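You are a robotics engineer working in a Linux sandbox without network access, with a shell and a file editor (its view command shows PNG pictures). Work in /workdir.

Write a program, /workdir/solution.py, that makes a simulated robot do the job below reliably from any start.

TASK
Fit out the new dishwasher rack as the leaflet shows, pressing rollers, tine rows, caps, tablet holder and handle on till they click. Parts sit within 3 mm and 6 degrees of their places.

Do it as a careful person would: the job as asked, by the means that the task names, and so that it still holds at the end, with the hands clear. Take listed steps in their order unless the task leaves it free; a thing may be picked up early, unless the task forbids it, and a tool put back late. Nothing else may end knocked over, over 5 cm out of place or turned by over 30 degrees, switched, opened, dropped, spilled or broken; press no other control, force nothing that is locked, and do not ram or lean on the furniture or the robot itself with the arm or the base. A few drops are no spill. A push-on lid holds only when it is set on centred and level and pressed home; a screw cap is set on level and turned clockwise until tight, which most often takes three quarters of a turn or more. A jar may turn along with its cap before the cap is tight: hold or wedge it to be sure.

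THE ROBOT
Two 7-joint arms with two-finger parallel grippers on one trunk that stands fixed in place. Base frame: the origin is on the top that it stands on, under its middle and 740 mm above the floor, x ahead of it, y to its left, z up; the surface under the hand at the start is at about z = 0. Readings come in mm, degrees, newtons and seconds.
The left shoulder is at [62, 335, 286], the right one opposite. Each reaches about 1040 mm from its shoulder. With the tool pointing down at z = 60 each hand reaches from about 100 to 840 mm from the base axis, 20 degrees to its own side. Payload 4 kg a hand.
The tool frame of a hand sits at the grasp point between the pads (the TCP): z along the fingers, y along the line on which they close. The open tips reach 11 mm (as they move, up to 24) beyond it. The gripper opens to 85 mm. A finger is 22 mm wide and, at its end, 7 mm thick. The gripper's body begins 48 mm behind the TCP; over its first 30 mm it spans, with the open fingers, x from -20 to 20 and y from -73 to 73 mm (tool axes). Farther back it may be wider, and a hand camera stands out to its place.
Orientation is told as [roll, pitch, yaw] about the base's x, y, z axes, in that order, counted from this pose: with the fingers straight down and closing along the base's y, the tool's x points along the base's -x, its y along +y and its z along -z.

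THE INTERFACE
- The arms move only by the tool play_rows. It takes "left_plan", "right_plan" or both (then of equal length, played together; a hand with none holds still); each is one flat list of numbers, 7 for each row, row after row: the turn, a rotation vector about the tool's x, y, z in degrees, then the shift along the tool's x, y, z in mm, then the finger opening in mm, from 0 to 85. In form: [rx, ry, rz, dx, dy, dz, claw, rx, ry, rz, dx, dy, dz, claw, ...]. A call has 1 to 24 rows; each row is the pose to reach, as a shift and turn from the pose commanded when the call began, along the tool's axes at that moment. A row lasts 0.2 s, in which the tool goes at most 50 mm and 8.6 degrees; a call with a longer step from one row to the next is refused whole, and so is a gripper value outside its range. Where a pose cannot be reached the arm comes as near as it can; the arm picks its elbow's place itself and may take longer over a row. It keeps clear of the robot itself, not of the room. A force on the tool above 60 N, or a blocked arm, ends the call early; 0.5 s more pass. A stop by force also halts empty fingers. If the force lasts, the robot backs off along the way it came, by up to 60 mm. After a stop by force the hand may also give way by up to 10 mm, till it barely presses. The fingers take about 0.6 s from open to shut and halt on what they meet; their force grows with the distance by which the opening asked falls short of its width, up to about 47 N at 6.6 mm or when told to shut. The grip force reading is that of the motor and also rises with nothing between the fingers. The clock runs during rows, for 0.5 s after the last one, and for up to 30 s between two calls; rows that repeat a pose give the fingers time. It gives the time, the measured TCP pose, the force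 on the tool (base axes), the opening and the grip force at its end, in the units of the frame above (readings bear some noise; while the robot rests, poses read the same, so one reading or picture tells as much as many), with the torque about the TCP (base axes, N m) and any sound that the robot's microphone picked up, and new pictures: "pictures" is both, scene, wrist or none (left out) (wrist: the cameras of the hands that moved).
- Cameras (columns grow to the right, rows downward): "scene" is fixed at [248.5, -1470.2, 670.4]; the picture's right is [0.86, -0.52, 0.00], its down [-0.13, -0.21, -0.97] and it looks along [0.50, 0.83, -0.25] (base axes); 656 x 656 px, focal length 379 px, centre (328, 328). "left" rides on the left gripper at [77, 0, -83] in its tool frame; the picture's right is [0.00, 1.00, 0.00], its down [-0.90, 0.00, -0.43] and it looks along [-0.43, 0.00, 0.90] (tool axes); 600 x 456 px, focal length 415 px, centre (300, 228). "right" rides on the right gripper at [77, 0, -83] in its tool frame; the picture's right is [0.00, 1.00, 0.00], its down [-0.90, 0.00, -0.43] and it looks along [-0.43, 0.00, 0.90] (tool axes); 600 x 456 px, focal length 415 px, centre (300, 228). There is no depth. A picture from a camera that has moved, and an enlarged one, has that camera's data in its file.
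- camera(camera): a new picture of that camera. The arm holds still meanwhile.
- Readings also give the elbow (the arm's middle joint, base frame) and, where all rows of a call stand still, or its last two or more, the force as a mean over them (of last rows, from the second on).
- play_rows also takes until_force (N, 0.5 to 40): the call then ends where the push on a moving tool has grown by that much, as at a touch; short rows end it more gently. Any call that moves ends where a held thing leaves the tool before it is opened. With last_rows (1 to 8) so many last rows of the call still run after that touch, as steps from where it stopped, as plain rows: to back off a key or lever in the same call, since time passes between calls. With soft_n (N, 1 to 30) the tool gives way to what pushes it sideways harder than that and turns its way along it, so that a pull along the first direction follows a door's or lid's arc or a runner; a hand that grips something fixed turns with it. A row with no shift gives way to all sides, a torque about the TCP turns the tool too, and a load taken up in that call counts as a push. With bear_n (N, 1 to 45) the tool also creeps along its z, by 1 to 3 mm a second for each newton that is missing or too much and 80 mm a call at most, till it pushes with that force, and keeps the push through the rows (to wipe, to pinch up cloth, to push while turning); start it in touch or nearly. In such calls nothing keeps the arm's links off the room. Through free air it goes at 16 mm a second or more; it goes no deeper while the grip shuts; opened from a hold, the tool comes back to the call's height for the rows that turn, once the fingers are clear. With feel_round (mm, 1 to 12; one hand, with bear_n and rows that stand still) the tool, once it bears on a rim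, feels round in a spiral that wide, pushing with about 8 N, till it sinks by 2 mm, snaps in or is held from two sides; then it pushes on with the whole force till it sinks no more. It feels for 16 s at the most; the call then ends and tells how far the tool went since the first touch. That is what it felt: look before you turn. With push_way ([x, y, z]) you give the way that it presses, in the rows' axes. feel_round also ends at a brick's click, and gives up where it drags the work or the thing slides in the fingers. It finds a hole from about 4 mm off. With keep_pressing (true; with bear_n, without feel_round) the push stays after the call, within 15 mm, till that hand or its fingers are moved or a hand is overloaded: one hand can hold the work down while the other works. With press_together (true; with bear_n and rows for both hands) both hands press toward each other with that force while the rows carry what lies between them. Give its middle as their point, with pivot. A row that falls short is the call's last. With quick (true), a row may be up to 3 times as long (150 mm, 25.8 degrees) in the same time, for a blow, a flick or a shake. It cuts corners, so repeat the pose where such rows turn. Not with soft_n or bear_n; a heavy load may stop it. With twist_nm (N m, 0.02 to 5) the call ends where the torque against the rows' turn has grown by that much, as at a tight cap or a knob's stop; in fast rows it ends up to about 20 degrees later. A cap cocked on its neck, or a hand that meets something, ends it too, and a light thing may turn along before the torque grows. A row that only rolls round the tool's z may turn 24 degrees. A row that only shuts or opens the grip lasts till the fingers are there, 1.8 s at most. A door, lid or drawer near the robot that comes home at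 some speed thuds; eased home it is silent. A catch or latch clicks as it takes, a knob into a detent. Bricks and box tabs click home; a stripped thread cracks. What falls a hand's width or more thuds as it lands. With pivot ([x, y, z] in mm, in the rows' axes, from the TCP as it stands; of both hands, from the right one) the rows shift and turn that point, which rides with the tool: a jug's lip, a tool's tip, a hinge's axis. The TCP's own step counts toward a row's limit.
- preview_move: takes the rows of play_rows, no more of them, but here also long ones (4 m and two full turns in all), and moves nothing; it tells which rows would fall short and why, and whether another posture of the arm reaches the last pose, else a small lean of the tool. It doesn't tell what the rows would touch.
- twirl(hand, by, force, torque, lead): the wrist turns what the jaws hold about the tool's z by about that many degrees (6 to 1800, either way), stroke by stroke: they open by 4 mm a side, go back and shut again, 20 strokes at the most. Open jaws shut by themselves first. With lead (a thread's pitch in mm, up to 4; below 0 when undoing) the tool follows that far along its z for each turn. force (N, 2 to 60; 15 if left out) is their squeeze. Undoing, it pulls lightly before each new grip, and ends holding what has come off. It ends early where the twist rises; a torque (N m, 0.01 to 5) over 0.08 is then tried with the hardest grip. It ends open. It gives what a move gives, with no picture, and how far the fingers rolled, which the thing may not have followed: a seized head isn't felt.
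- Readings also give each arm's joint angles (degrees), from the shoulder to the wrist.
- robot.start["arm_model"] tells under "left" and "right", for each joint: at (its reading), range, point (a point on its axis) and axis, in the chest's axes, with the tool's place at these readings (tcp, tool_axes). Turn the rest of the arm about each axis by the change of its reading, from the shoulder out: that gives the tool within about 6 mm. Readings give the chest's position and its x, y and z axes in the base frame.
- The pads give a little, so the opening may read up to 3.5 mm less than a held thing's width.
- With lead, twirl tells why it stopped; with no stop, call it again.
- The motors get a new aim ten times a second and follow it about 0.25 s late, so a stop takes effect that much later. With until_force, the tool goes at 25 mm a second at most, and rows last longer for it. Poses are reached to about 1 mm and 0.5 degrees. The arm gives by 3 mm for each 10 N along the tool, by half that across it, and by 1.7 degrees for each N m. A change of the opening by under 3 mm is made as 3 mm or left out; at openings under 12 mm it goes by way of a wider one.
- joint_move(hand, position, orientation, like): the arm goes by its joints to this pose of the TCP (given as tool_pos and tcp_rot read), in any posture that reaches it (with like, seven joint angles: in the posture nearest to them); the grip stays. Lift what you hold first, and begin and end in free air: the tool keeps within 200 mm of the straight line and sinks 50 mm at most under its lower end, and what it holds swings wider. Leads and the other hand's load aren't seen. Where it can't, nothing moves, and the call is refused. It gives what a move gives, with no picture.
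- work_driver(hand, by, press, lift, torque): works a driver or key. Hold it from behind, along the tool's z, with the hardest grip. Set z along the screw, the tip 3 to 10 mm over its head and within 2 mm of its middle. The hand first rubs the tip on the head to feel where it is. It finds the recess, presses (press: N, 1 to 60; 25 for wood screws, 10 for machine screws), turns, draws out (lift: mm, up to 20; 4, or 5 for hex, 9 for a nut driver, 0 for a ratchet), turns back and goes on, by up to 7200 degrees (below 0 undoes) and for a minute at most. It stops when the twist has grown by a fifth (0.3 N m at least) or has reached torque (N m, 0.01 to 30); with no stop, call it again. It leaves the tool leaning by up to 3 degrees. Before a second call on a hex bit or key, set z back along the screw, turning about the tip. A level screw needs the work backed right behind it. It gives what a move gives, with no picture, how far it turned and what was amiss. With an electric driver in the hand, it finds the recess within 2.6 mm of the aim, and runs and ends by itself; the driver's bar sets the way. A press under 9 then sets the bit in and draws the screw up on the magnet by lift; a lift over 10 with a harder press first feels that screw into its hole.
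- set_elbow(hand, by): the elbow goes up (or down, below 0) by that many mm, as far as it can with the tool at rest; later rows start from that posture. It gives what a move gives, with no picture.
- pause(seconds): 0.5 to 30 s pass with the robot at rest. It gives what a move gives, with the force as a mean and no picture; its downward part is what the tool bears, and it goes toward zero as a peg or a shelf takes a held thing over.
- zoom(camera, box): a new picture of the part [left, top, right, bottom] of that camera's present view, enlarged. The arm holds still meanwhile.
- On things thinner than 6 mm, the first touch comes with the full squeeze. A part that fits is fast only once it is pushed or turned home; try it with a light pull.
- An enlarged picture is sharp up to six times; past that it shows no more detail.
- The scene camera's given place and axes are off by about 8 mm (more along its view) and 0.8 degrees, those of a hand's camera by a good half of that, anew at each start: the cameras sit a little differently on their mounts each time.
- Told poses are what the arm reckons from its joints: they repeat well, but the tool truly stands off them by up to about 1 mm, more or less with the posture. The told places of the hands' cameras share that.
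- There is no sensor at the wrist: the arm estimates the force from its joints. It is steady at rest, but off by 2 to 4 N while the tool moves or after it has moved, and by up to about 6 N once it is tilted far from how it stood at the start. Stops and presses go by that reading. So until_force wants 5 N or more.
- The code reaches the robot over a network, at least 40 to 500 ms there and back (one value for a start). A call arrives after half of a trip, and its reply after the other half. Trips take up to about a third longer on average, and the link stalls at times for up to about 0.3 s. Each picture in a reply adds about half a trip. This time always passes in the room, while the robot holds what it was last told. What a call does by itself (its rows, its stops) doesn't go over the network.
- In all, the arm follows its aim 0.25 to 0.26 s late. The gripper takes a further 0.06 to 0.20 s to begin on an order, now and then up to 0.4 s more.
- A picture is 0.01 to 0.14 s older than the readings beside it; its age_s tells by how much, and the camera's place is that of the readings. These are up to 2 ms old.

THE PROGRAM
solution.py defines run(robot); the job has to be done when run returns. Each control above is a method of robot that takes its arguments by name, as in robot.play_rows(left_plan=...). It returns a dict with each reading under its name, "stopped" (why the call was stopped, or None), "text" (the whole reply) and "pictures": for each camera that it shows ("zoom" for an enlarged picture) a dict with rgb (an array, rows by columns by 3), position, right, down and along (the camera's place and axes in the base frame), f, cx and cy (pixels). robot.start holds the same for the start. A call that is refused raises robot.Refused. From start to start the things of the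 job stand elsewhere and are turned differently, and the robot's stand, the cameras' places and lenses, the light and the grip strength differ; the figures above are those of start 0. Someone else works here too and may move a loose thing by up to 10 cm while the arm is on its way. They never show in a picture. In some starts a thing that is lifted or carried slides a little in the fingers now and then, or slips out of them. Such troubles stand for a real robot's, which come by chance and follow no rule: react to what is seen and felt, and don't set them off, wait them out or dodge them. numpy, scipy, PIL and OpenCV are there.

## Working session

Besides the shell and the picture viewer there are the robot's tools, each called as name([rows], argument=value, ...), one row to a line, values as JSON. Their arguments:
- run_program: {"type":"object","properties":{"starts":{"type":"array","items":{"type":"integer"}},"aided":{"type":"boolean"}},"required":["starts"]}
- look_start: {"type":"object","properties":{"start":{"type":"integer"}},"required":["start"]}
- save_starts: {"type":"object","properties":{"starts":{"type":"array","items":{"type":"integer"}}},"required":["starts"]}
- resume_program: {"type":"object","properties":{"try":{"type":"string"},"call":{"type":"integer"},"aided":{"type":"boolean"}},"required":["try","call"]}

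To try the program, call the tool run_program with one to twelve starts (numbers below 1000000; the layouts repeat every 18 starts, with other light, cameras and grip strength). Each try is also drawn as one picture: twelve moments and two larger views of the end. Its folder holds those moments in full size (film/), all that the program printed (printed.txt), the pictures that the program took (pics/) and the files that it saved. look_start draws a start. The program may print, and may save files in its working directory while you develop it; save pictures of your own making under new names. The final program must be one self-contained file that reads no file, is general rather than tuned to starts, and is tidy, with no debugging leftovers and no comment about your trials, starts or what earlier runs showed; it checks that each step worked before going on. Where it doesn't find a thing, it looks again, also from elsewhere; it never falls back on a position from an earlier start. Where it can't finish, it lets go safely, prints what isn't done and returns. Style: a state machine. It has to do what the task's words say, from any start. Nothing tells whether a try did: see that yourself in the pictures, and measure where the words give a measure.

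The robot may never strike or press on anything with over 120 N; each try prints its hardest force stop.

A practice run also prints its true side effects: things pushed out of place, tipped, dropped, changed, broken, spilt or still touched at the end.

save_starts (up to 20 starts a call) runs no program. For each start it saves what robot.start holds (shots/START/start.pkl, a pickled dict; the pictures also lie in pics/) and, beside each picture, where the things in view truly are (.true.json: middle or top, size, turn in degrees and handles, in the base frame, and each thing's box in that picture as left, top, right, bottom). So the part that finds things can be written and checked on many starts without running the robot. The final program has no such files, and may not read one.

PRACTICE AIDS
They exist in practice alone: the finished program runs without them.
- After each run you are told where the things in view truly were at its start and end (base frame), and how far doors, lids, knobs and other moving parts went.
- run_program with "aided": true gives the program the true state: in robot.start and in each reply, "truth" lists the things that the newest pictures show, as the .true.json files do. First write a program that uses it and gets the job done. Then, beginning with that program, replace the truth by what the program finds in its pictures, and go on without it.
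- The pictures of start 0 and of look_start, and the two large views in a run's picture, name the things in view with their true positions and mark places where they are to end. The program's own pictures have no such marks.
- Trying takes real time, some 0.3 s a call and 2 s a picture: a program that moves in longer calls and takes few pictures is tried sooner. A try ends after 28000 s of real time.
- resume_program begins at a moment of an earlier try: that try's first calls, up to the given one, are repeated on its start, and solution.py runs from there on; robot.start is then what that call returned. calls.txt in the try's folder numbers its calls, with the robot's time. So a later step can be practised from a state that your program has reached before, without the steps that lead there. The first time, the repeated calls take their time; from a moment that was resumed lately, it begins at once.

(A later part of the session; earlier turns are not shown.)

run_program(starts=[124,125,126,127,128,129,130,131,132,133,134,135], aided=true)

```text
start 124: the program ran to its end; ended at 2692 s after 1486 calls; force stops 0; side effects: none; picture: runs/049_start124/film.png
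truly, at the start (base frame, mm): wire rack frame middle [494.0, 360.0, 44.0], turned -134.0 degrees; cutlery holder middle [663.0, 529.0, 35.0], turned 45.0 degrees; cutlery divider middle [722.0, 589.0, 45.0], turned 45.0 degrees; tine row middle [371.0, -10.0, 30.0], turned 45.0 degrees; tine row middle [334.0, 26.0, 30.0], turned 45.0 degrees; tine row middle [298.0, 63.0, 30.0], turned 45.0 degrees; tine row middle [261.0, 100.0, 30.0], turned 45.0 degrees; rack handle middle [146.0, 204.0, 9.0], turned 12.0 degrees; roller clip middle [764.0, 410.0, 21.0], turned 45.0 degrees; roller clip middle [802.0, 449.0, 21.0], turned 45.0 degrees; roller clip middle [841.0, 488.0, 21.0], turned 45.0 degrees; roller clip middle [827.0, 690.0, 9.0], turned -146.0 degrees; prong cap middle [427.0, 83.0, 11.0], turned 108.0 degrees; prong cap middle [324.0, 230.0, 11.0], turned -101.0 degrees; prong cap middle [298.0, 187.0, 11.0], turned 118.0 degrees; prong cap middle [385.0, 208.0, 7.0], turned 128.0 degrees
truly, at the end (base frame, mm): wire rack frame middle [495.0, 359.0, 44.0], turned -134.0 degrees; cutlery holder middle [458.0, 266.0, 41.0], turned -134.0 degrees; cutlery divider middle [459.0, 265.0, 55.0], turned 46.0 degrees; tine row middle [575.0, 344.0, 36.0], turned 46.0 degrees; tine row middle [544.0, 374.0, 36.0], turned -134.0 degrees; tine row middle [512.0, 405.0, 36.0], turned -134.0 degrees; tine row middle [480.0, 435.0, 36.0], turned -134.0 degrees; rack handle middle [421.0, 430.0, 63.0], turned -134.0 degrees; roller clip middle [650.0, 420.0, 19.0], turned -134.0 degrees; roller clip middle [343.0, 294.0, 19.0], turned -135.0 degrees; roller clip middle [438.0, 202.0, 19.0], turned -134.0 degrees; prong cap middle [538.0, 250.0, 87.0], turned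 -74.0 degrees; prong cap middle [562.0, 275.0, 87.0], turned 122.0 degrees; tablet holder middle [388.0, 334.0, 24.0], turned 153.0 degrees; leaflet middle [277.0, 576.0, 133.0], turned 48.0 degrees; parts tray middle [311.0, 92.0, 6.0], turned 45.0 degrees
fitted a roller clip
fitted a roller clip
fitted a roller clip
roller clip: it did not go on its seat
fitted a roller clip
fitted a tine row
fitted a tine row
fitted a tine row
fitted a tine row
fitted a prong cap
fitted a prong cap
fitted a prong cap
fitted a prong cap
fitted a prong cap
fitted a prong cap
fitted a tablet holder
fitted a cutlery holder
fitted a cutlery divider
fitted a handle
the rack is fitted out

start 125: the program ran to its end; ended at 2426 s after 1321 calls; force stops 0; side effects: none; picture: runs/049_start125/film.png
truly, at the start (base frame, mm): wire rack frame middle [512.0, 335.0, 44.0], turned 124.0 degrees; cutlery holder middle [630.0, 536.0, 35.0], turned 43.0 degrees; cutlery divider middle [692.0, 593.0, 45.0], turned 43.0 degrees; tine row middle [371.0, -11.0, 30.0], turned 45.0 degrees; tine row middle [334.0, 26.0, 30.0], turned 45.0 degrees; tine row middle [294.0, 46.0, 12.0], turned -136.0 degrees; tine row middle [261.0, 100.0, 30.0], turned 45.0 degrees; rack handle middle [198.0, 127.0, 15.0], turned 45.0 degrees; roller clip middle [727.0, 414.0, 21.0], turned 43.0 degrees; roller clip middle [767.0, 452.0, 21.0], turned 43.0 degrees; roller clip middle [807.0, 489.0, 21.0], turned 43.0 degrees; roller clip middle [766.0, 757.0, 9.0], turned 7.0 degrees; prong cap middle [338.0, 254.0, 7.0], turned 128.0 degrees; prong cap middle [327.0, 190.0, 11.0], turned -170.0 degrees; prong cap middle [263.0, 148.0, 11.0], turned -26.0 degrees; prong cap middle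 [291.0, 175.0, 11.0], turned 18.0 degrees
truly, at the end (base frame, mm): wire rack frame middle [511.0, 335.0, 44.0], turned 124.0 degrees; cutlery holder middle [429.0, 390.0, 41.0], turned -56.0 degrees; cutlery divider middle [428.0, 389.0, 55.0], turned 124.0 degrees; tine row middle [517.0, 285.0, 36.0], turned 124.0 degrees; tine row middle [553.0, 309.0, 36.0], turned 124.0 degrees; tine row middle [480.0, 260.0, 36.0], turned -56.0 degrees; tine row middle [589.0, 334.0, 36.0], turned 124.0 degrees; rack handle middle [597.0, 393.0, 63.0], turned 124.0 degrees; roller clip middle [649.0, 245.0, 19.0], turned 122.0 degrees; roller clip middle [540.0, 171.0, 19.0], turned 124.0 degrees; roller clip middle [479.0, 497.0, 19.0], turned -56.0 degrees; roller clip middle [370.0, 423.0, 19.0], turned -58.0 degrees; prong cap middle [435.0, 259.0, 87.0], turned 81.0 degrees; prong cap middle [416.0, 288.0, 87.0], turned 125.0 degrees; prong cap middle [473.0, 203.0, 87.0], turned 33.0 degrees; prong cap middle [454.0, 231.0, 87.0], turned 33.0 degrees
fitted a roller clip
roller clip: it slid in the fingers
fitted a roller clip
fitted a roller clip
fitted a roller clip
fitted a tine row
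fitted a tine row
fitted a tine row
fitted a tine row
fitted a prong cap
fitted a prong cap
fitted a prong cap
fitted a prong cap
fitted a prong cap
fitted a prong cap
fitted a tablet holder
fitted a cutlery holder
fitted a cutlery divider
fitted a handle
the rack is fitted out

start 126: the program ran to its end; ended at 3188 s after 1431 calls; force stops 0; side effects: none; picture: runs/049_start126/film.png
truly, at the start (base frame, mm): wire rack frame middle [461.0, 394.0, 44.0], turned 46.0 degrees; cutlery holder middle [663.0, 529.0, 35.0], turned 45.0 degrees; cutlery divider middle [722.0, 589.0, 45.0], turned 45.0 degrees; tine row middle [371.0, -10.0, 30.0], turned 45.0 degrees; tine row middle [334.0, 26.0, 30.0], turned 45.0 degrees; tine row middle [298.0, 63.0, 30.0], turned 45.0 degrees; tine row middle [260.0, 126.0, 12.0], turned -124.0 degrees; rack handle middle [167.0, 130.0, 13.0], turned -143.0 degrees; roller clip middle [764.0, 410.0, 21.0], turned 45.0 degrees; roller clip middle [802.0, 449.0, 21.0], turned 45.0 degrees; roller clip middle [841.0, 488.0, 21.0], turned 45.0 degrees; roller clip middle [945.0, 568.0, 9.0], turned -127.0 degrees; prong cap middle [435.0, 118.0, 11.0], turned 173.0 degrees; prong cap middle [298.0, 260.0, 11.0], turned -29.0 degrees; prong cap middle [447.0, 68.0, 11.0], turned -172.0 degrees; prong cap middle [522.0, 96.0, 7.0], turned -4.0 degrees
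truly, at the end (base frame, mm): wire rack frame middle [461.0, 396.0, 44.0], turned 45.0 degrees; cutlery holder middle [500.0, 487.0, 41.0], turned 45.0 degrees; cutlery divider middle [502.0, 488.0, 55.0], turned 45.0 degrees; tine row middle [412.0, 381.0, 36.0], turned -135.0 degrees; tine row middle [443.0, 350.0, 36.0], turned 45.0 degrees; tine row middle [474.0, 319.0, 36.0], turned 45.0 degrees; tine row middle [381.0, 412.0, 36.0], turned -135.0 degrees; rack handle middle [533.0, 323.0, 63.0], turned 45.0 degrees; roller clip middle [398.0, 243.0, 19.0], turned 45.0 degrees; roller clip middle [305.0, 337.0, 19.0], turned -135.0 degrees; roller clip middle [614.0, 457.0, 19.0], turned -135.0 degrees; roller clip middle [521.0, 551.0, 19.0], turned 45.0 degrees; prong cap middle [372.0, 457.0, 87.0], turned -31.0 degrees; prong cap middle [396.0, 481.0, 87.0], turned -46.0 degrees; prong cap middle [420.0, 505.0, 87.0], turned -46.0 degrees; tablet holder middle [568.0, 418.0, 24.0], turned 63.0 degrees
roller clip: it did not go on its seat
fitted a roller clip
fitted a roller clip
fitted a roller clip
roller clip: it slipped out
fitted a roller clip
fitted a tine row
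fitted a tine row
fitted a tine row
fitted a tine row
fitted a prong cap
fitted a prong cap
fitted a prong cap
fitted a prong cap
fitted a prong cap
fitted a prong cap
fitted a tablet holder
fitted a cutlery holder
fitted a cutlery divider
fitted a handle
the rack is fitted out

start 127: the program ran to its end; ended at 2731 s after 1459 calls; force stops 0; side effects: none; picture: runs/049_start127/film.png
truly, at the start (base frame, mm): wire rack frame middle [492.0, 372.0, 44.0], turned 46.0 degrees; cutlery holder middle [663.0, 529.0, 35.0], turned 45.0 degrees; cutlery divider middle [722.0, 589.0, 45.0], turned 45.0 degrees; tine row middle [371.0, -10.0, 30.0], turned 45.0 degrees; tine row middle [334.0, 26.0, 30.0], turned 45.0 degrees; tine row middle [298.0, 63.0, 30.0], turned 45.0 degrees; tine row middle [273.0, 97.0, 12.0], turned -142.0 degrees; rack handle middle [122.0, 189.0, 9.0], turned 59.0 degrees; roller clip middle [764.0, 410.0, 21.0], turned 45.0 degrees; roller clip middle [802.0, 449.0, 21.0], turned 45.0 degrees; roller clip middle [841.0, 488.0, 21.0], turned 45.0 degrees; roller clip middle [961.0, 540.0, 9.0], turned 46.0 degrees; prong cap middle [443.0, 117.0, 11.0], turned 162.0 degrees; prong cap middle [350.0, 241.0, 7.0], turned 29.0 degrees; prong cap middle [420.0, 84.0, 11.0], turned -109.0 degrees; prong cap middle [295.0, 258.0, 11.0], turned 127.0 degrees
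truly, at the end (base frame, mm): wire rack frame middle [493.0, 370.0, 44.0], turned 46.0 degrees; cutlery holder middle [531.0, 462.0, 41.0], turned 46.0 degrees; cutlery divider middle [531.0, 463.0, 55.0], turned 46.0 degrees; tine row middle [445.0, 354.0, 36.0], turned 46.0 degrees; tine row middle [476.0, 323.0, 36.0], turned 46.0 degrees; tine row middle [508.0, 293.0, 36.0], turned 46.0 degrees; tine row middle [413.0, 384.0, 36.0], turned -134.0 degrees; rack handle middle [567.0, 298.0, 63.0], turned -134.0 degrees; roller clip middle [434.0, 216.0, 19.0], turned 46.0 degrees; roller clip middle [339.0, 308.0, 19.0], turned -134.0 degrees; roller clip middle [645.0, 434.0, 19.0], turned -134.0 degrees; prong cap middle [356.0, 380.0, 87.0], turned 105.0 degrees; prong cap middle [332.0, 355.0, 87.0], turned -13.0 degrees; tablet holder middle [600.0, 394.0, 24.0], turned 176.0 degrees; leaflet middle [300.0, 556.0, 133.0], turned 35.0 degrees; parts tray middle [311.0, 92.0, 6.0], turned 45.0 degrees
fitted a roller clip
fitted a roller clip
roller clip: it slid in the fingers
fitted a roller clip
fitted a roller clip
fitted a tine row
fitted a tine row
fitted a tine row
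fitted a tine row
prong cap: it is not where it was seen
prong cap: it has moved
prong cap: it is not where it was seen
fitted a prong cap
fitted a prong cap
fitted a prong cap
fitted a prong cap
fitted a prong cap
fitted a prong cap
fitted a tablet holder
cutlery holder: it slid in the fingers
cutlery holder: it did not go on its seat
fitted a cutlery holder
fitted a cutlery divider
fitted a handle
the rack is fitted out

start 128: the program ran to its end; ended at 2564 s after 1296 calls; force stops 0; side effects: none; picture: runs/049_start128/film.png
truly, at the start (base frame, mm): wire rack frame middle [485.0, 359.0, 44.0], turned 44.0 degrees; cutlery holder middle [663.0, 529.0, 35.0], turned 45.0 degrees; cutlery divider middle [723.0, 588.0, 45.0], turned 45.0 degrees; tine row middle [364.0, -16.0, 30.0], turned 42.0 degrees; tine row middle [329.0, 23.0, 30.0], turned 42.0 degrees; tine row middle [295.0, 61.0, 30.0], turned 42.0 degrees; tine row middle [260.0, 100.0, 30.0], turned 42.0 degrees; rack handle middle [199.0, 131.0, 15.0], turned 42.0 degrees; roller clip middle [764.0, 410.0, 21.0], turned 45.0 degrees; roller clip middle [803.0, 449.0, 21.0], turned 45.0 degrees; roller clip middle [841.0, 488.0, 21.0], turned 45.0 degrees; roller clip middle [925.0, 597.0, 9.0], turned -96.0 degrees; prong cap middle [446.0, 64.0, 14.0], turned 42.0 degrees; prong cap middle [445.0, 106.0, 11.0], turned -60.0 degrees; prong cap middle [409.0, 147.0, 11.0], turned -63.0 degrees; prong cap middle [366.0, 151.0, 11.0], turned -99.0 degrees
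truly, at the end (base frame, mm): wire rack frame middle [486.0, 357.0, 44.0], turned 45.0 degrees; cutlery holder middle [524.0, 448.0, 41.0], turned 45.0 degrees; cutlery divider middle [525.0, 449.0, 55.0], turned 44.0 degrees; tine row middle [406.0, 373.0, 36.0], turned -135.0 degrees; tine row middle [437.0, 342.0, 36.0], turned 45.0 degrees; tine row middle [468.0, 311.0, 36.0], turned 45.0 degrees; tine row middle [499.0, 280.0, 36.0], turned 45.0 degrees; rack handle middle [558.0, 284.0, 63.0], turned 45.0 degrees; roller clip middle [423.0, 204.0, 19.0], turned 45.0 degrees; roller clip middle [330.0, 298.0, 19.0], turned -135.0 degrees; roller clip middle [638.0, 419.0, 19.0], turned -134.0 degrees; roller clip middle [545.0, 513.0, 19.0], turned 45.0 degrees; prong cap middle [445.0, 466.0, 87.0], turned 90.0 degrees; prong cap middle [421.0, 442.0, 87.0], turned -29.0 degrees; prong cap middle [397.0, 418.0, 88.0], turned -60.0 degrees; tablet holder middle [593.0, 380.0, 24.0], turned 137.0 degrees
fitted a roller clip
fitted a roller clip
roller clip: it slid in the fingers
fitted a roller clip
fitted a roller clip
fitted a tine row
fitted a tine row
fitted a tine row
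fitted a tine row
fitted a prong cap
fitted a prong cap
fitted a prong cap
fitted a prong cap
fitted a prong cap
fitted a prong cap
fitted a tablet holder
fitted a cutlery holder
fitted a cutlery divider
fitted a handle
the rack is fitted out

start 129: the program ran to its end; ended at 2690 s after 1332 calls; force stops 0; side effects: none; picture: runs/049_start129/film.png
truly, at the start (base frame, mm): wire rack frame middle [463.0, 385.0, 44.0], turned 45.0 degrees; cutlery holder middle [663.0, 529.0, 35.0], turned 45.0 degrees; cutlery divider middle [722.0, 589.0, 45.0], turned 45.0 degrees; tine row middle [371.0, -10.0, 30.0], turned 45.0 degrees; tine row middle [334.0, 26.0, 30.0], turned 45.0 degrees; tine row middle [298.0, 63.0, 30.0], turned 45.0 degrees; tine row middle [261.0, 100.0, 30.0], turned 45.0 degrees; rack handle middle [198.0, 168.0, 13.0], turned 55.0 degrees; roller clip middle [764.0, 410.0, 21.0], turned 45.0 degrees; roller clip middle [802.0, 449.0, 21.0], turned 45.0 degrees; roller clip middle [841.0, 488.0, 21.0], turned 45.0 degrees; roller clip middle [800.0, 708.0, 9.0], turned -143.0 degrees; prong cap middle [451.0, 62.0, 11.0], turned -125.0 degrees; prong cap middle [445.0, 117.0, 11.0], turned -137.0 degrees; prong cap middle [342.0, 190.0, 11.0], turned 80.0 degrees; prong cap middle [281.0, 202.0, 11.0], turned 72.0 degrees
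truly, at the end (base frame, mm): wire rack frame middle [464.0, 385.0, 44.0], turned 45.0 degrees; cutlery holder middle [501.0, 477.0, 41.0], turned 46.0 degrees; cutlery divider middle [501.0, 477.0, 55.0], turned 46.0 degrees; tine row middle [383.0, 401.0, 36.0], turned -135.0 degrees; tine row middle [415.0, 370.0, 36.0], turned 45.0 degrees; tine row middle [446.0, 339.0, 36.0], turned 45.0 degrees; tine row middle [477.0, 308.0, 36.0], turned 45.0 degrees; rack handle middle [537.0, 312.0, 63.0], turned 45.0 degrees; roller clip middle [402.0, 232.0, 19.0], turned 45.0 degrees; roller clip middle [308.0, 324.0, 19.0], turned 45.0 degrees; roller clip middle [616.0, 448.0, 19.0], turned -134.0 degrees; roller clip middle [522.0, 541.0, 19.0], turned -135.0 degrees; prong cap middle [422.0, 493.0, 87.0], turned 105.0 degrees; prong cap middle [398.0, 469.0, 87.0], turned -32.0 degrees; prong cap middle [350.0, 421.0, 87.0], turned -45.0 degrees; prong cap middle [326.0, 397.0, 87.0], turned -61.0 degrees
roller clip: it did not go on its seat
fitted a roller clip
fitted a roller clip
fitted a roller clip
fitted a roller clip
fitted a tine row
fitted a tine row
fitted a tine row
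fitted a tine row
fitted a prong cap
fitted a prong cap
fitted a prong cap
fitted a prong cap
fitted a prong cap
fitted a prong cap
fitted a tablet holder
fitted a cutlery holder
fitted a cutlery divider
fitted a handle
the rack is fitted out

start 130: the program ran to its end; ended at 2994 s after 1345 calls; force stops 0; side effects: none; picture: runs/049_start130/film.png
truly, at the start (base frame, mm): wire rack frame middle [517.0, 381.0, 44.0], turned 126.0 degrees; cutlery holder middle [667.0, 516.0, 35.0], turned 45.0 degrees; cutlery divider middle [726.0, 576.0, 45.0], turned 45.0 degrees; tine row middle [371.0, -10.0, 30.0], turned 45.0 degrees; tine row middle [334.0, 26.0, 30.0], turned 45.0 degrees; tine row middle [298.0, 63.0, 30.0], turned 45.0 degrees; tine row middle [237.0, 124.0, 12.0], turned 108.0 degrees; rack handle middle [339.0, 293.0, 9.0], turned -43.0 degrees; roller clip middle [767.0, 397.0, 21.0], turned 45.0 degrees; roller clip middle [806.0, 436.0, 21.0], turned 45.0 degrees; roller clip middle [845.0, 475.0, 21.0], turned 45.0 degrees; roller clip middle [884.0, 514.0, 21.0], turned 45.0 degrees; prong cap middle [467.0, 95.0, 11.0], turned -48.0 degrees; prong cap middle [318.0, 185.0, 11.0], turned -108.0 degrees; prong cap middle [482.0, 72.0, 11.0], turned -144.0 degrees; prong cap middle [415.0, 140.0, 11.0], turned -11.0 degrees
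truly, at the end (base frame, mm): wire rack frame middle [514.0, 380.0, 44.0], turned 125.0 degrees; cutlery holder middle [429.0, 432.0, 41.0], turned -55.0 degrees; cutlery divider middle [428.0, 432.0, 55.0], turned 124.0 degrees; tine row middle [520.0, 330.0, 36.0], turned 125.0 degrees; tine row middle [556.0, 355.0, 36.0], turned 125.0 degrees; tine row middle [592.0, 381.0, 36.0], turned 125.0 degrees; tine row middle [484.0, 304.0, 36.0], turned -55.0 degrees; rack handle middle [597.0, 440.0, 63.0], turned 125.0 degrees; roller clip middle [654.0, 294.0, 19.0], turned 125.0 degrees; roller clip middle [546.0, 217.0, 19.0], turned 125.0 degrees; roller clip middle [478.0, 541.0, 19.0], turned -54.0 degrees; roller clip middle [370.0, 465.0, 19.0], turned -55.0 degrees; prong cap middle [419.0, 330.0, 87.0], turned -104.0 degrees; prong cap middle [498.0, 220.0, 87.0], turned -85.0 degrees; prong cap middle [399.0, 358.0, 87.0], turned -132.0 degrees; prong cap middle [458.0, 275.0, 87.0], turned -159.0 degrees
fitted a roller clip
fitted a roller clip
fitted a roller clip
fitted a roller clip
fitted a tine row
fitted a tine row
fitted a tine row
fitted a tine row
fitted a prong cap
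fitted a prong cap
fitted a prong cap
fitted a prong cap
prong cap: it slipped out
fitted a prong cap
prong cap: no way to take it was found
fitted a prong cap
fitted a tablet holder
fitted a cutlery holder
fitted a cutlery divider
fitted a handle
the rack is fitted out

start 131: the program ran to its end; ended at 3338 s after 1538 calls; force stops 0; side effects: none; picture: runs/049_start131/film.png
truly, at the start (base frame, mm): wire rack frame middle [499.0, 370.0, 44.0], turned -60.0 degrees; cutlery holder middle [650.0, 544.0, 35.0], turned 43.0 degrees; cutlery divider middle [711.0, 602.0, 45.0], turned 43.0 degrees; tine row middle [371.0, -10.0, 30.0], turned 45.0 degrees; tine row middle [334.0, 26.0, 30.0], turned 45.0 degrees; tine row middle [298.0, 63.0, 30.0], turned 45.0 degrees; tine row middle [230.0, 134.0, 13.0], turned 170.0 degrees; rack handle middle [143.0, 198.0, 9.0], turned -133.0 degrees; roller clip middle [747.0, 422.0, 21.0], turned 43.0 degrees; roller clip middle [787.0, 460.0, 21.0], turned 43.0 degrees; roller clip middle [827.0, 498.0, 21.0], turned 43.0 degrees; roller clip middle [896.0, 538.0, 13.0], turned -150.0 degrees; prong cap middle [385.0, 180.0, 11.0], turned 134.0 degrees; prong cap middle [474.0, 134.0, 7.0], turned -41.0 degrees; prong cap middle [424.0, 79.0, 11.0], turned -17.0 degrees; prong cap middle [312.0, 219.0, 11.0], turned 50.0 degrees
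truly, at the end (base frame, mm): wire rack frame middle [505.0, 378.0, 44.0], turned -61.0 degrees; cutlery holder middle [584.0, 317.0, 41.0], turned -61.0 degrees; cutlery divider middle [585.0, 317.0, 55.0], turned -60.0 degrees; tine row middle [504.0, 429.0, 36.0], turned -61.0 degrees; tine row middle [465.0, 408.0, 36.0], turned -61.0 degrees; tine row middle [427.0, 386.0, 36.0], turned -61.0 degrees; tine row middle [542.0, 451.0, 36.0], turned 119.0 degrees; rack handle middle [415.0, 328.0, 63.0], turned -61.0 degrees; roller clip middle [375.0, 479.0, 19.0], turned -58.0 degrees; roller clip middle [490.0, 544.0, 19.0], turned -61.0 degrees; roller clip middle [523.0, 214.0, 19.0], turned 120.0 degrees; roller clip middle [639.0, 279.0, 19.0], turned -60.0 degrees; prong cap middle [588.0, 447.0, 87.0], turned -31.0 degrees; prong cap middle [604.0, 418.0, 87.0], turned -50.0 degrees; prong cap middle [621.0, 388.0, 87.0], turned 169.0 degrees; prong cap middle [571.0, 477.0, 87.0], turned -150.0 degrees
fitted a roller clip
fitted a roller clip
fitted a roller clip
roller clip: no way to take it was found
fitted a roller clip
fitted a tine row
fitted a tine row
fitted a tine row
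fitted a tine row
fitted a prong cap
fitted a prong cap
fitted a prong cap
prong cap: it slid in the fingers
prong cap: it did not go on its seat
prong cap: the rack was not where it had been
prong cap: it did not go on its seat
prong cap: it lies otherwise than it seemed
fitted a prong cap
fitted a prong cap
fitted a prong cap
fitted a tablet holder
fitted a cutlery holder
fitted a cutlery divider
fitted a handle
the rack is fitted out

start 132: the program ran to its end; ended at 1285 s after 613 calls; force stops 0; side effects: none; picture: runs/049_start132/film.png
truly, at the start (base frame, mm): wire rack frame middle [483.0, 329.0, 44.0], turned 123.0 degrees; cutlery holder middle [640.0, 540.0, 35.0], turned 46.0 degrees; cutlery divider middle [699.0, 600.0, 45.0], turned 46.0 degrees; tine row middle [365.0, 1.0, 30.0], turned 46.0 degrees; tine row middle [328.0, 37.0, 30.0], turned 46.0 degrees; tine row middle [290.0, 73.0, 30.0], turned 46.0 degrees; tine row middle [252.0, 109.0, 30.0], turned 46.0 degrees; rack handle middle [133.0, 210.0, 9.0], turned 6.0 degrees; roller clip middle [741.0, 423.0, 21.0], turned 46.0 degrees; roller clip middle [780.0, 462.0, 21.0], turned 46.0 degrees; roller clip middle [818.0, 501.0, 21.0], turned 46.0 degrees; roller clip middle [790.0, 587.0, 13.0], turned -60.0 degrees; prong cap middle [381.0, 172.0, 11.0], turned -96.0 degrees; prong cap middle [437.0, 65.0, 11.0], turned -19.0 degrees; prong cap middle [406.0, 108.0, 11.0], turned 28.0 degrees; prong cap middle [270.0, 255.0, 11.0], turned -50.0 degrees
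truly, at the end (base frame, mm): wire rack frame middle [481.0, 331.0, 44.0], turned 123.0 degrees; cutlery holder middle [640.0, 540.0, 35.0], turned 46.0 degrees; cutlery divider middle [699.0, 600.0, 45.0], turned 46.0 degrees; tine row middle [365.0, 1.0, 30.0], turned 46.0 degrees; tine row middle [328.0, 37.0, 30.0], turned 46.0 degrees; tine row middle [290.0, 73.0, 30.0], turned 46.0 degrees; tine row middle [252.0, 109.0, 30.0], turned 46.0 degrees; rack handle middle [133.0, 210.0, 9.0], turned 6.0 degrees; roller clip middle [618.0, 239.0, 19.0], turned 123.0 degrees; roller clip middle [507.0, 167.0, 19.0], turned 123.0 degrees; roller clip middle [451.0, 494.0, 19.0], turned -57.0 degrees; prong cap middle [381.0, 172.0, 11.0], turned -96.0 degrees; prong cap middle [437.0, 65.0, 11.0], turned -19.0 degrees; prong cap middle [406.0, 108.0, 11.0], turned 28.0 degrees; prong cap middle [270.0, 255.0, 11.0], turned -50.0 degrees; prong cap middle [354.0, 161.0, 11.0], turned -1.0 degrees
fitted a roller clip
fitted a roller clip
fitted a roller clip
roller clip: it slipped out
stopping: no roller clip was found
not fitted: roller clip, tine row, tine row, tine row, tine row, prong cap, prong cap, prong cap, prong cap, prong cap, prong cap, tablet holder, cutlery holder, cutlery divider, handle

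start 133: the program ran to its end; ended at 2760 s after 1311 calls; force stops 0; side effects: none; picture: runs/049_start133/film.png
truly, at the start (base frame, mm): wire rack frame middle [459.0, 400.0, 44.0], turned 41.0 degrees; cutlery holder middle [663.0, 529.0, 35.0], turned 45.0 degrees; cutlery divider middle [722.0, 589.0, 45.0], turned 45.0 degrees; tine row middle [371.0, -10.0, 30.0], turned 45.0 degrees; tine row middle [334.0, 26.0, 30.0], turned 45.0 degrees; tine row middle [298.0, 63.0, 30.0], turned 45.0 degrees; tine row middle [261.0, 100.0, 30.0], turned 45.0 degrees; rack handle middle [198.0, 127.0, 15.0], turned 45.0 degrees; roller clip middle [764.0, 410.0, 21.0], turned 45.0 degrees; roller clip middle [802.0, 449.0, 21.0], turned 45.0 degrees; roller clip middle [841.0, 488.0, 21.0], turned 45.0 degrees; roller clip middle [965.0, 544.0, 9.0], turned 60.0 degrees; prong cap middle [460.0, 95.0, 11.0], turned 168.0 degrees; prong cap middle [423.0, 134.0, 11.0], turned -93.0 degrees; prong cap middle [272.0, 173.0, 11.0], turned -123.0 degrees; prong cap middle [450.0, 57.0, 11.0], turned -160.0 degrees
truly, at the end (base frame, mm): wire rack frame middle [458.0, 399.0, 44.0], turned 41.0 degrees; cutlery holder middle [503.0, 488.0, 41.0], turned 42.0 degrees; cutlery divider middle [503.0, 490.0, 55.0], turned -139.0 degrees; tine row middle [380.0, 421.0, 36.0], turned -139.0 degrees; tine row middle [409.0, 388.0, 36.0], turned -139.0 degrees; tine row middle [438.0, 355.0, 36.0], turned -139.0 degrees; tine row middle [467.0, 322.0, 36.0], turned 41.0 degrees; rack handle middle [527.0, 322.0, 63.0], turned 41.0 degrees; roller clip middle [387.0, 251.0, 19.0], turned 42.0 degrees; roller clip middle [615.0, 452.0, 19.0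], turned -139.0 degrees; roller clip middle [527.0, 551.0, 19.0], turned -139.0 degrees; prong cap middle [399.0, 488.0, 87.0], turned 41.0 degrees; prong cap middle [373.0, 466.0, 87.0], turned -19.0 degrees; prong cap middle [424.0, 511.0, 87.0], turned -34.0 degrees; tablet holder middle [567.0, 415.0, 24.0], turned 69.0 degrees; leaflet middle [261.0, 550.0, 133.0], turned 46.0 degrees
fitted a roller clip
fitted a roller clip
roller clip: it slid in the fingers
roller clip: it slid in the fingers
fitted a roller clip
roller clip: it slipped out
fitted a roller clip
fitted a tine row
fitted a tine row
fitted a tine row
fitted a tine row
fitted a prong cap
fitted a prong cap
fitted a prong cap
fitted a prong cap
fitted a prong cap
fitted a prong cap
fitted a tablet holder
fitted a cutlery holder
fitted a cutlery divider
fitted a handle
the rack is fitted out

start 134: the program ran to its end; ended at 3103 s after 1468 calls; force stops 0; side effects: none; picture: runs/049_start134/film.png
truly, at the start (base frame, mm): wire rack frame middle [528.0, 311.0, 44.0], turned 124.0 degrees; cutlery holder middle [630.0, 514.0, 35.0], turned 49.0 degrees; cutlery divider middle [685.0, 577.0, 45.0], turned 49.0 degrees; tine row middle [366.0, 1.0, 30.0], turned 49.0 degrees; tine row middle [327.0, 35.0, 30.0], turned 49.0 degrees; tine row middle [287.0, 69.0, 30.0], turned 49.0 degrees; tine row middle [248.0, 103.0, 30.0], turned 49.0 degrees; rack handle middle [224.0, 138.0, 13.0], turned -119.0 degrees; roller clip middle [738.0, 402.0, 21.0], turned 49.0 degrees; roller clip middle [774.0, 444.0, 21.0], turned 49.0 degrees; roller clip middle [810.0, 485.0, 21.0], turned 49.0 degrees; roller clip middle [804.0, 708.0, 9.0], turned -109.0 degrees;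 prong cap middle [455.0, 108.0, 11.0], turned 151.0 degrees; prong cap middle [277.0, 189.0, 11.0], turned -106.0 degrees; prong cap middle [373.0, 175.0, 11.0], turned 7.0 degrees; prong cap middle [290.0, 232.0, 11.0], turned -61.0 degrees
truly, at the end (base frame, mm): wire rack frame middle [530.0, 310.0, 44.0], turned 125.0 degrees; cutlery holder middle [448.0, 363.0, 41.0], turned -55.0 degrees; cutlery divider middle [447.0, 364.0, 55.0], turned 125.0 degrees; tine row middle [500.0, 234.0, 36.0], turned -55.0 degrees; tine row middle [536.0, 259.0, 36.0], turned 125.0 degrees; tine row middle [572.0, 284.0, 36.0], turned 125.0 degrees; tine row middle [608.0, 309.0, 36.0], turned 125.0 degrees; rack handle middle [615.0, 368.0, 63.0], turned -55.0 degrees; roller clip middle [669.0, 221.0, 19.0], turned 124.0 degrees; roller clip middle [560.0, 146.0, 19.0], turned 124.0 degrees; roller clip middle [497.0, 471.0, 19.0], turned -56.0 degrees; roller clip middle [388.0, 396.0, 19.0], turned 124.0 degrees; prong cap middle [416.0, 289.0, 87.0], turned 49.0 degrees; prong cap middle [454.0, 233.0, 87.0], turned 64.0 degrees; prong cap middle [435.0, 261.0, 87.0], turned 34.0 degrees; prong cap middle [474.0, 205.0, 87.0], turned 139.0 degrees
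fitted a roller clip
fitted a roller clip
fitted a roller clip
roller clip: it slid in the fingers
roller clip: it has moved
roller clip: it is not where it was seen
fitted a roller clip
fitted a tine row
fitted a tine row
fitted a tine row
fitted a tine row
fitted a prong cap
fitted a prong cap
fitted a prong cap
fitted a prong cap
fitted a prong cap
fitted a prong cap
fitted a tablet holder
fitted a cutlery holder
fitted a cutlery divider
fitted a handle
the rack is fitted out

start 135: the program ran to its end; ended at 4319 s after 1472 calls; force stops 0; side effects: none; picture: runs/049_start135/film.png
truly, at the start (base frame, mm): wire rack frame middle [452.0, 397.0, 44.0], turned 38.0 degrees; cutlery holder middle [663.0, 529.0, 35.0], turned 45.0 degrees; cutlery divider middle [722.0, 589.0, 45.0], turned 45.0 degrees; tine row middle [371.0, -10.0, 30.0], turned 45.0 degrees; tine row middle [334.0, 26.0, 30.0], turned 45.0 degrees; tine row middle [298.0, 63.0, 30.0], turned 45.0 degrees; tine row middle [261.0, 100.0, 30.0], turned 45.0 degrees; rack handle middle [198.0, 127.0, 15.0], turned 45.0 degrees; roller clip middle [764.0, 410.0, 21.0], turned 45.0 degrees; roller clip middle [802.0, 449.0, 21.0], turned 45.0 degrees; roller clip middle [841.0, 488.0, 21.0], turned 45.0 degrees; roller clip middle [908.0, 501.0, 13.0], turned 108.0 degrees; prong cap middle [450.0, 143.0, 7.0], turned 122.0 degrees; prong cap middle [277.0, 176.0, 11.0], turned 78.0 degrees; prong cap middle [378.0, 145.0, 14.0], turned 45.0 degrees; prong cap middle [397.0, 109.0, 11.0], turned -62.0 degrees
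truly, at the end (base frame, mm): wire rack frame middle [497.0, 351.0, 44.0], turned 37.0 degrees; cutlery holder middle [663.0, 529.0, 35.0], turned 45.0 degrees; cutlery divider middle [722.0, 589.0, 45.0], turned 45.0 degrees; tine row middle [447.0, 343.0, 36.0], turned 37.0 degrees; tine row middle [473.0, 308.0, 36.0], turned 37.0 degrees; tine row middle [420.0, 378.0, 36.0], turned -143.0 degrees; tine row middle [499.0, 273.0, 36.0], turned 37.0 degrees; rack handle middle [198.0, 127.0, 15.0], turned 45.0 degrees; roller clip middle [657.0, 391.0, 19.0], turned -143.0 degrees; roller clip middle [578.0, 497.0, 19.0], turned 36.0 degrees; prong cap middle [277.0, 176.0, 11.0], turned -12.0 degrees; prong cap middle [248.0, 220.0, 11.0], turned 91.0 degrees; prong cap middle [215.0, 190.0, 11.0], turned 135.0 degrees; tablet holder middle [908.0, 616.0, 14.0], turned -135.0 degrees; parts tray middle [311.0, 92.0, 6.0], turned 45.0 degrees; leaflet middle [250.0, 583.0, 133.0], turned 45.0 degrees
roller clip: it has moved
roller clip: it slipped out
roller clip: the rack was not where it had been
roller clip: it slipped out
roller clip: it has moved
roller clip: it has moved
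roller clip: it slid in the fingers
roller clip: it has moved
roller clip: it has moved
roller clip: it has moved
fitted a roller clip
roller clip: it has moved
roller clip: the fingers met something
roller clip: it has moved
roller clip: it slid in the fingers
roller clip: it slid in the fingers
roller clip: it slid in the fingers
fitted a roller clip
fitted a roller clip
roller clip: it has moved
roller clip: it slid in the fingers
roller clip: it has moved
roller clip: it has moved
roller clip: it has moved
roller clip: it slid in the fingers
fitted a roller clip
tine row: it has moved
tine row: it slid in the fingers
fitted a tine row
tine row: it has moved
tine row: it slid in the fingers
fitted a tine row
tine row: it has moved
tine row: it slid in the fingers
fitted a tine row
tine row: it has moved
tine row: it slid in the fingers
fitted a tine row
prong cap: it has moved
prong cap: it has moved
prong cap: it has moved
prong cap: it has moved
prong cap: it slid in the fingers
prong cap: it lies otherwise than it seemed
fitted a prong cap
prong cap: it has moved
prong cap: it has moved
prong cap: it has moved
prong cap: it has moved
prong cap: it has moved
prong cap: it has moved
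prong cap: it has moved
prong cap: it has moved
prong cap: it has moved
prong cap: it has moved
prong cap: it has moved
prong cap: it has moved
prong cap: it has moved
prong cap: it has moved
prong cap: it has moved
prong cap: it has moved
prong cap: it has moved
prong cap: it has moved
prong cap: it has moved
prong cap: it has moved
prong cap: it has moved
stopping: too many setbacks
not fitted: prong cap, prong cap, prong cap, prong cap, prong cap, tablet holder, cutlery holder, cutlery divider, handle
```

```bash
cd /workdir && cat dev/lg.sh; head -60 runs/049_start135/log.txt | cut -c1-260
```

```text
#!/bin/bash
# usage: lg.sh run from to [all]
f=$(ls -d /workdir/runs/$1* | tail -1)/log.txt
awk -v a=$2 -v b=$3 '{ if (match($0,/#[0-9]+/)) n=substr($0,RSTART+1,RLENGTH-1)+0; if (n>=a && n<=b) print }' $f | { [ -z "$4" ] && grep -v "fit tried" || cat; } | sed "s/{'hand': 'left', 'pos[^}]*}//; s/{'left_mean force.*//; s/{'until_force': \([0-9]*\).0}/u\1/; s/{'stopped': .stopped in row \([0-9]*\) (left hand): the force on the tool changed by as much[^'\"]*/TOUCH row \1/; s/ \+/ /g" | sed "s/'hardest press.*//; s/'stops so far.*//; s/.s line, as far.*//" | cut -c1-190
== park  #0 t=0 cpu=0
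    #1 play  n=0 p[367.1 512.7 342.9] F[ 0.  -0.1  0. ] w85.1/0 
== survey  #1 t=5 cpu=0
    #2 join  n=0 p[574.9 559.7 393.9] F[-1.1 -1.   0.1] w85.1/0 
    #3 join  n=0 p[746.4 577.1 391.6] F[-1.5 -0.9  0.8] w85.1/0 
    #4 camera
    #5 join  n=0 p[682.3 483.2 407.6] F[-0.3 -0.5 -1.2] w85.1/0 
    #6 join  n=0 p[576.5 406.8 391.8] F[ 0.2  0.1 -0.5] w85.1/0 
    #7 camera
    #8 join  n=0 p[406.9 237.2 391.2] F[-1.5 -0.7 -0.5] w85.1/0 
    #9 camera
    #10 join  n=0 p[337.5 134.4 388.2] F[-1.2 -0.6 -0.1] w85.1/0 
    #11 join  n=0 p[237.1  67.2 390.7] F[-0.8 -0.1  0.6] w85.1/0 
    #12 camera
    #13 join  n=0 p[374.6 175.4 344.3] F[-0.6 -0.8  0.4] w85.1/0 
    #14 join  n=0 p[437.5 354.7 293.2] F[-1.2  0.3 -0.4] w85.1/0 
    #15 camera
    #16 join  n=0 p[471.9 341.8 281.8] F[-1.1 -0.9 -0.5] w85.1/0 
    #17 join  n=0 p[512.6 332.1 281.9] F[-0.6 -1.5 -1.2] w85.1/0 
    #18 camera
    #19 join  n=0 p[505.3 464.7 286.1] F[ 0.1 -0.6  0.2] w85.1/0 
    #20 camera
    #21 join  n=0 p[506.8 404.7 210.8] F[-1.2 -1.2 -0.3] w85.1/0 
    #22 join  n=0 p[507.4 347.4 159.6] F[-1.8 -2.5 -0.2] w85.1/0 
    #23 camera
      fit survey rack sup 0.83 n9528 d[-2.5 -0.6 -0.3 -0.1 -0.1  0. ] at[452.5 399.5  43.7] 
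      fit follow rack sup 0.95 n2840 d[-0.   0.  -0.4 -0.  -0.1 -0. ] at[452.4 399.5  43.6] 
   cam [-1.8 -3.8  4.3 -0.1 -0.2 -0.3] 1.0027962493061495 [('rack', 0.83), ('tray', 0.88), ('tray', 0.88), ('obot', 0.0), ('flet', 0.88), ('clip', 0.91), ('clip', 0.95), ('clip', 0.95), ('clip', 0.92), (' row', 0.84), (' row', 0.97), (' row', 0.98), (' row', 0
== choose  #23 t=68 cpu=35
== inspect  #23 t=68 cpu=35
    #24 join  n=0 p[622.3 363.2 131.5] F[-0.2 -0.9 -1.4] w85.1/0 
    #25 join  n=0 p[760.7 462.3 137.5] F[ 0.5 -0.2 -0.6] w85.1/0 
    #26 play {'until_force': 7.0} n=6 p[759.7 460.1 117.1] F[ 0.8  0.1 -0.7] w85.1/0 
    #27 camera
    #28 play  n=2 p[760.1 460.9 150.1] F[ 1.   0.3 -1. ] w85.1/0 
    VAULT [-22.1  68.   -0.6  25.3 -26.2  88.1  -3.3] [-19.   43.1   0.  106.7  70.2 -24.7  22. ] leans [3. 6. 6. 6. 6.] j2 [60.9 53.7 49.6 45.4 41.3] lack 0.0
    #29 join  n=0 p[765.3 550.2 138.3] F[-0.2 -0.4 -0.8] w85.1/0 
    #30 join  n=0 p[765.6 624.1 164.7] F[-0.8 -0.5 -0.1] w85.1/0 
    #31 join  n=0 p[766.6 657.3 173.3] F[-1.2 -0.6 -0.6] w85.1/0 
    #32 join  n=0 p[772.3 632.9 183.4] F[-0.6 -0.4  0.4] w85.1/0 
    #33 join  n=0 p[761.5 550.  180.2] F[-0.9  0.8  0.6] w85.1/0 
    #34 join  n=0 p[690.3 418.8 143.8] F[-0.8  1.6 -0.2] w85.1/0 
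    #35 play {'until_force': 7.0} n=10 p[689.7 418.   99.6] F[-0.6  0.9 -0.7] w85.1/0 
    #36 camera
      fit tried roller clip sup 0.51 n347 d[ 2.3 -2.6 -0.8 -1.3  1.   0.3] at[766.  410.4  20.5] z[0. 0. 1.] hol []
      fit tried roller clip sup 0.47 n345 d[ 2.1 -2.7 -0.2 -0.7  1.6 -2.7] at[765.8 410.7  20.3] z[0. 0. 1.] hol []
      fit tried roller clip sup 0.36 n366 d[  1.6   0.8   8.3  12.4 -11.7  -3. ] at[761.1 409.7  15.9] z[-0.7 -0.7 -0.3] hol []
      fit tried roller clip sup 0.50 n346 d[-0.3 -0.9  0.1 -0.8  0.7 -2.7] at[766.1 410.3  20.6] z[0. 0. 1.] hol []
      fit tried roller clip sup 0.44 n354 d[ 1.1 -0.3 -2.1  2.8  1.  -1.2] at[761.  408.6  18.4] z[-0.  0. -1.] hol []
      fit tried roller clip sup 0.41 n347 d[-1.3 -1.8 -6.6  5.9  4.6  4.2] at[763.3 410.2  14.1] z[-0.1  0.1 -1. ] hol []
      fit tried roller clip sup 0.41 n344 d[-0.8 -1.9 -6.8  4.8  4.8  3.7] at[763.5 410.1  13.6] z[-0.1  0.1 -1. ] hol []
      fit tried roller clip sup 0.26 n352 d[ 5.4  2.1 -1.4 -0.2 -4.6  3.1] at[765.4 412.5  15.3] z[0.6 0.7 0.3] hol []
      fit tried roller clip sup 0.43 n346 d[-1.1 -1.7 -6.9  4.8  4.2  3.2] at[763.7 410.   13.8] z[-0.1  0.1 -1. ] hol []
      fit tried roller clip sup 0.56 n348 d[ 2.9  3.6  1.2 -2.5 -1.2 -2. ] at[763.6 412.9  19.7] z[-0. -0.  1.] hol []
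      fit tried roller clip sup 0.54 n348 d[ 1.9  1.3  5.1 -4.5 -5.9 -5. ] at[763.5 412.7  19.4] z[-0. -0.  1.] hol []
      fit tried roller clip sup 0.54 n347 d[ 1.9  1.5  5.4 -3.4 -6.5 -4.6] at[763.5 412.5  19.2] z[-0. -0.  1.] hol []
      fit tried roller clip sup 0.30 n373 d[-3.1 -4.  -0.1  1.2  4.3 -3.4] at[761.2 409.2  15.8] z[-0.7 -0.7 -0.3] hol []
      fit tried roller clip sup 0.54 n348 d[ 1.3  1.8  5.5 -3.3 -5.1 -3.9] at[763.5 412.7  19.4] z[-0. -0.  1.] hol []
      fit tried roller clip sup 0.36 n351 d[ 2.  -1.7 -8.7 -0.5  0.9  0.3] at[765.3 411.1  11. ] z[-0. -0. -1.] hol []
      fit update roller clip sup 0.67 n117 d[ 1.8 -2.6  0.9  2.2 -0.  -0.4] at[909.3 500.4  14.4] 
```

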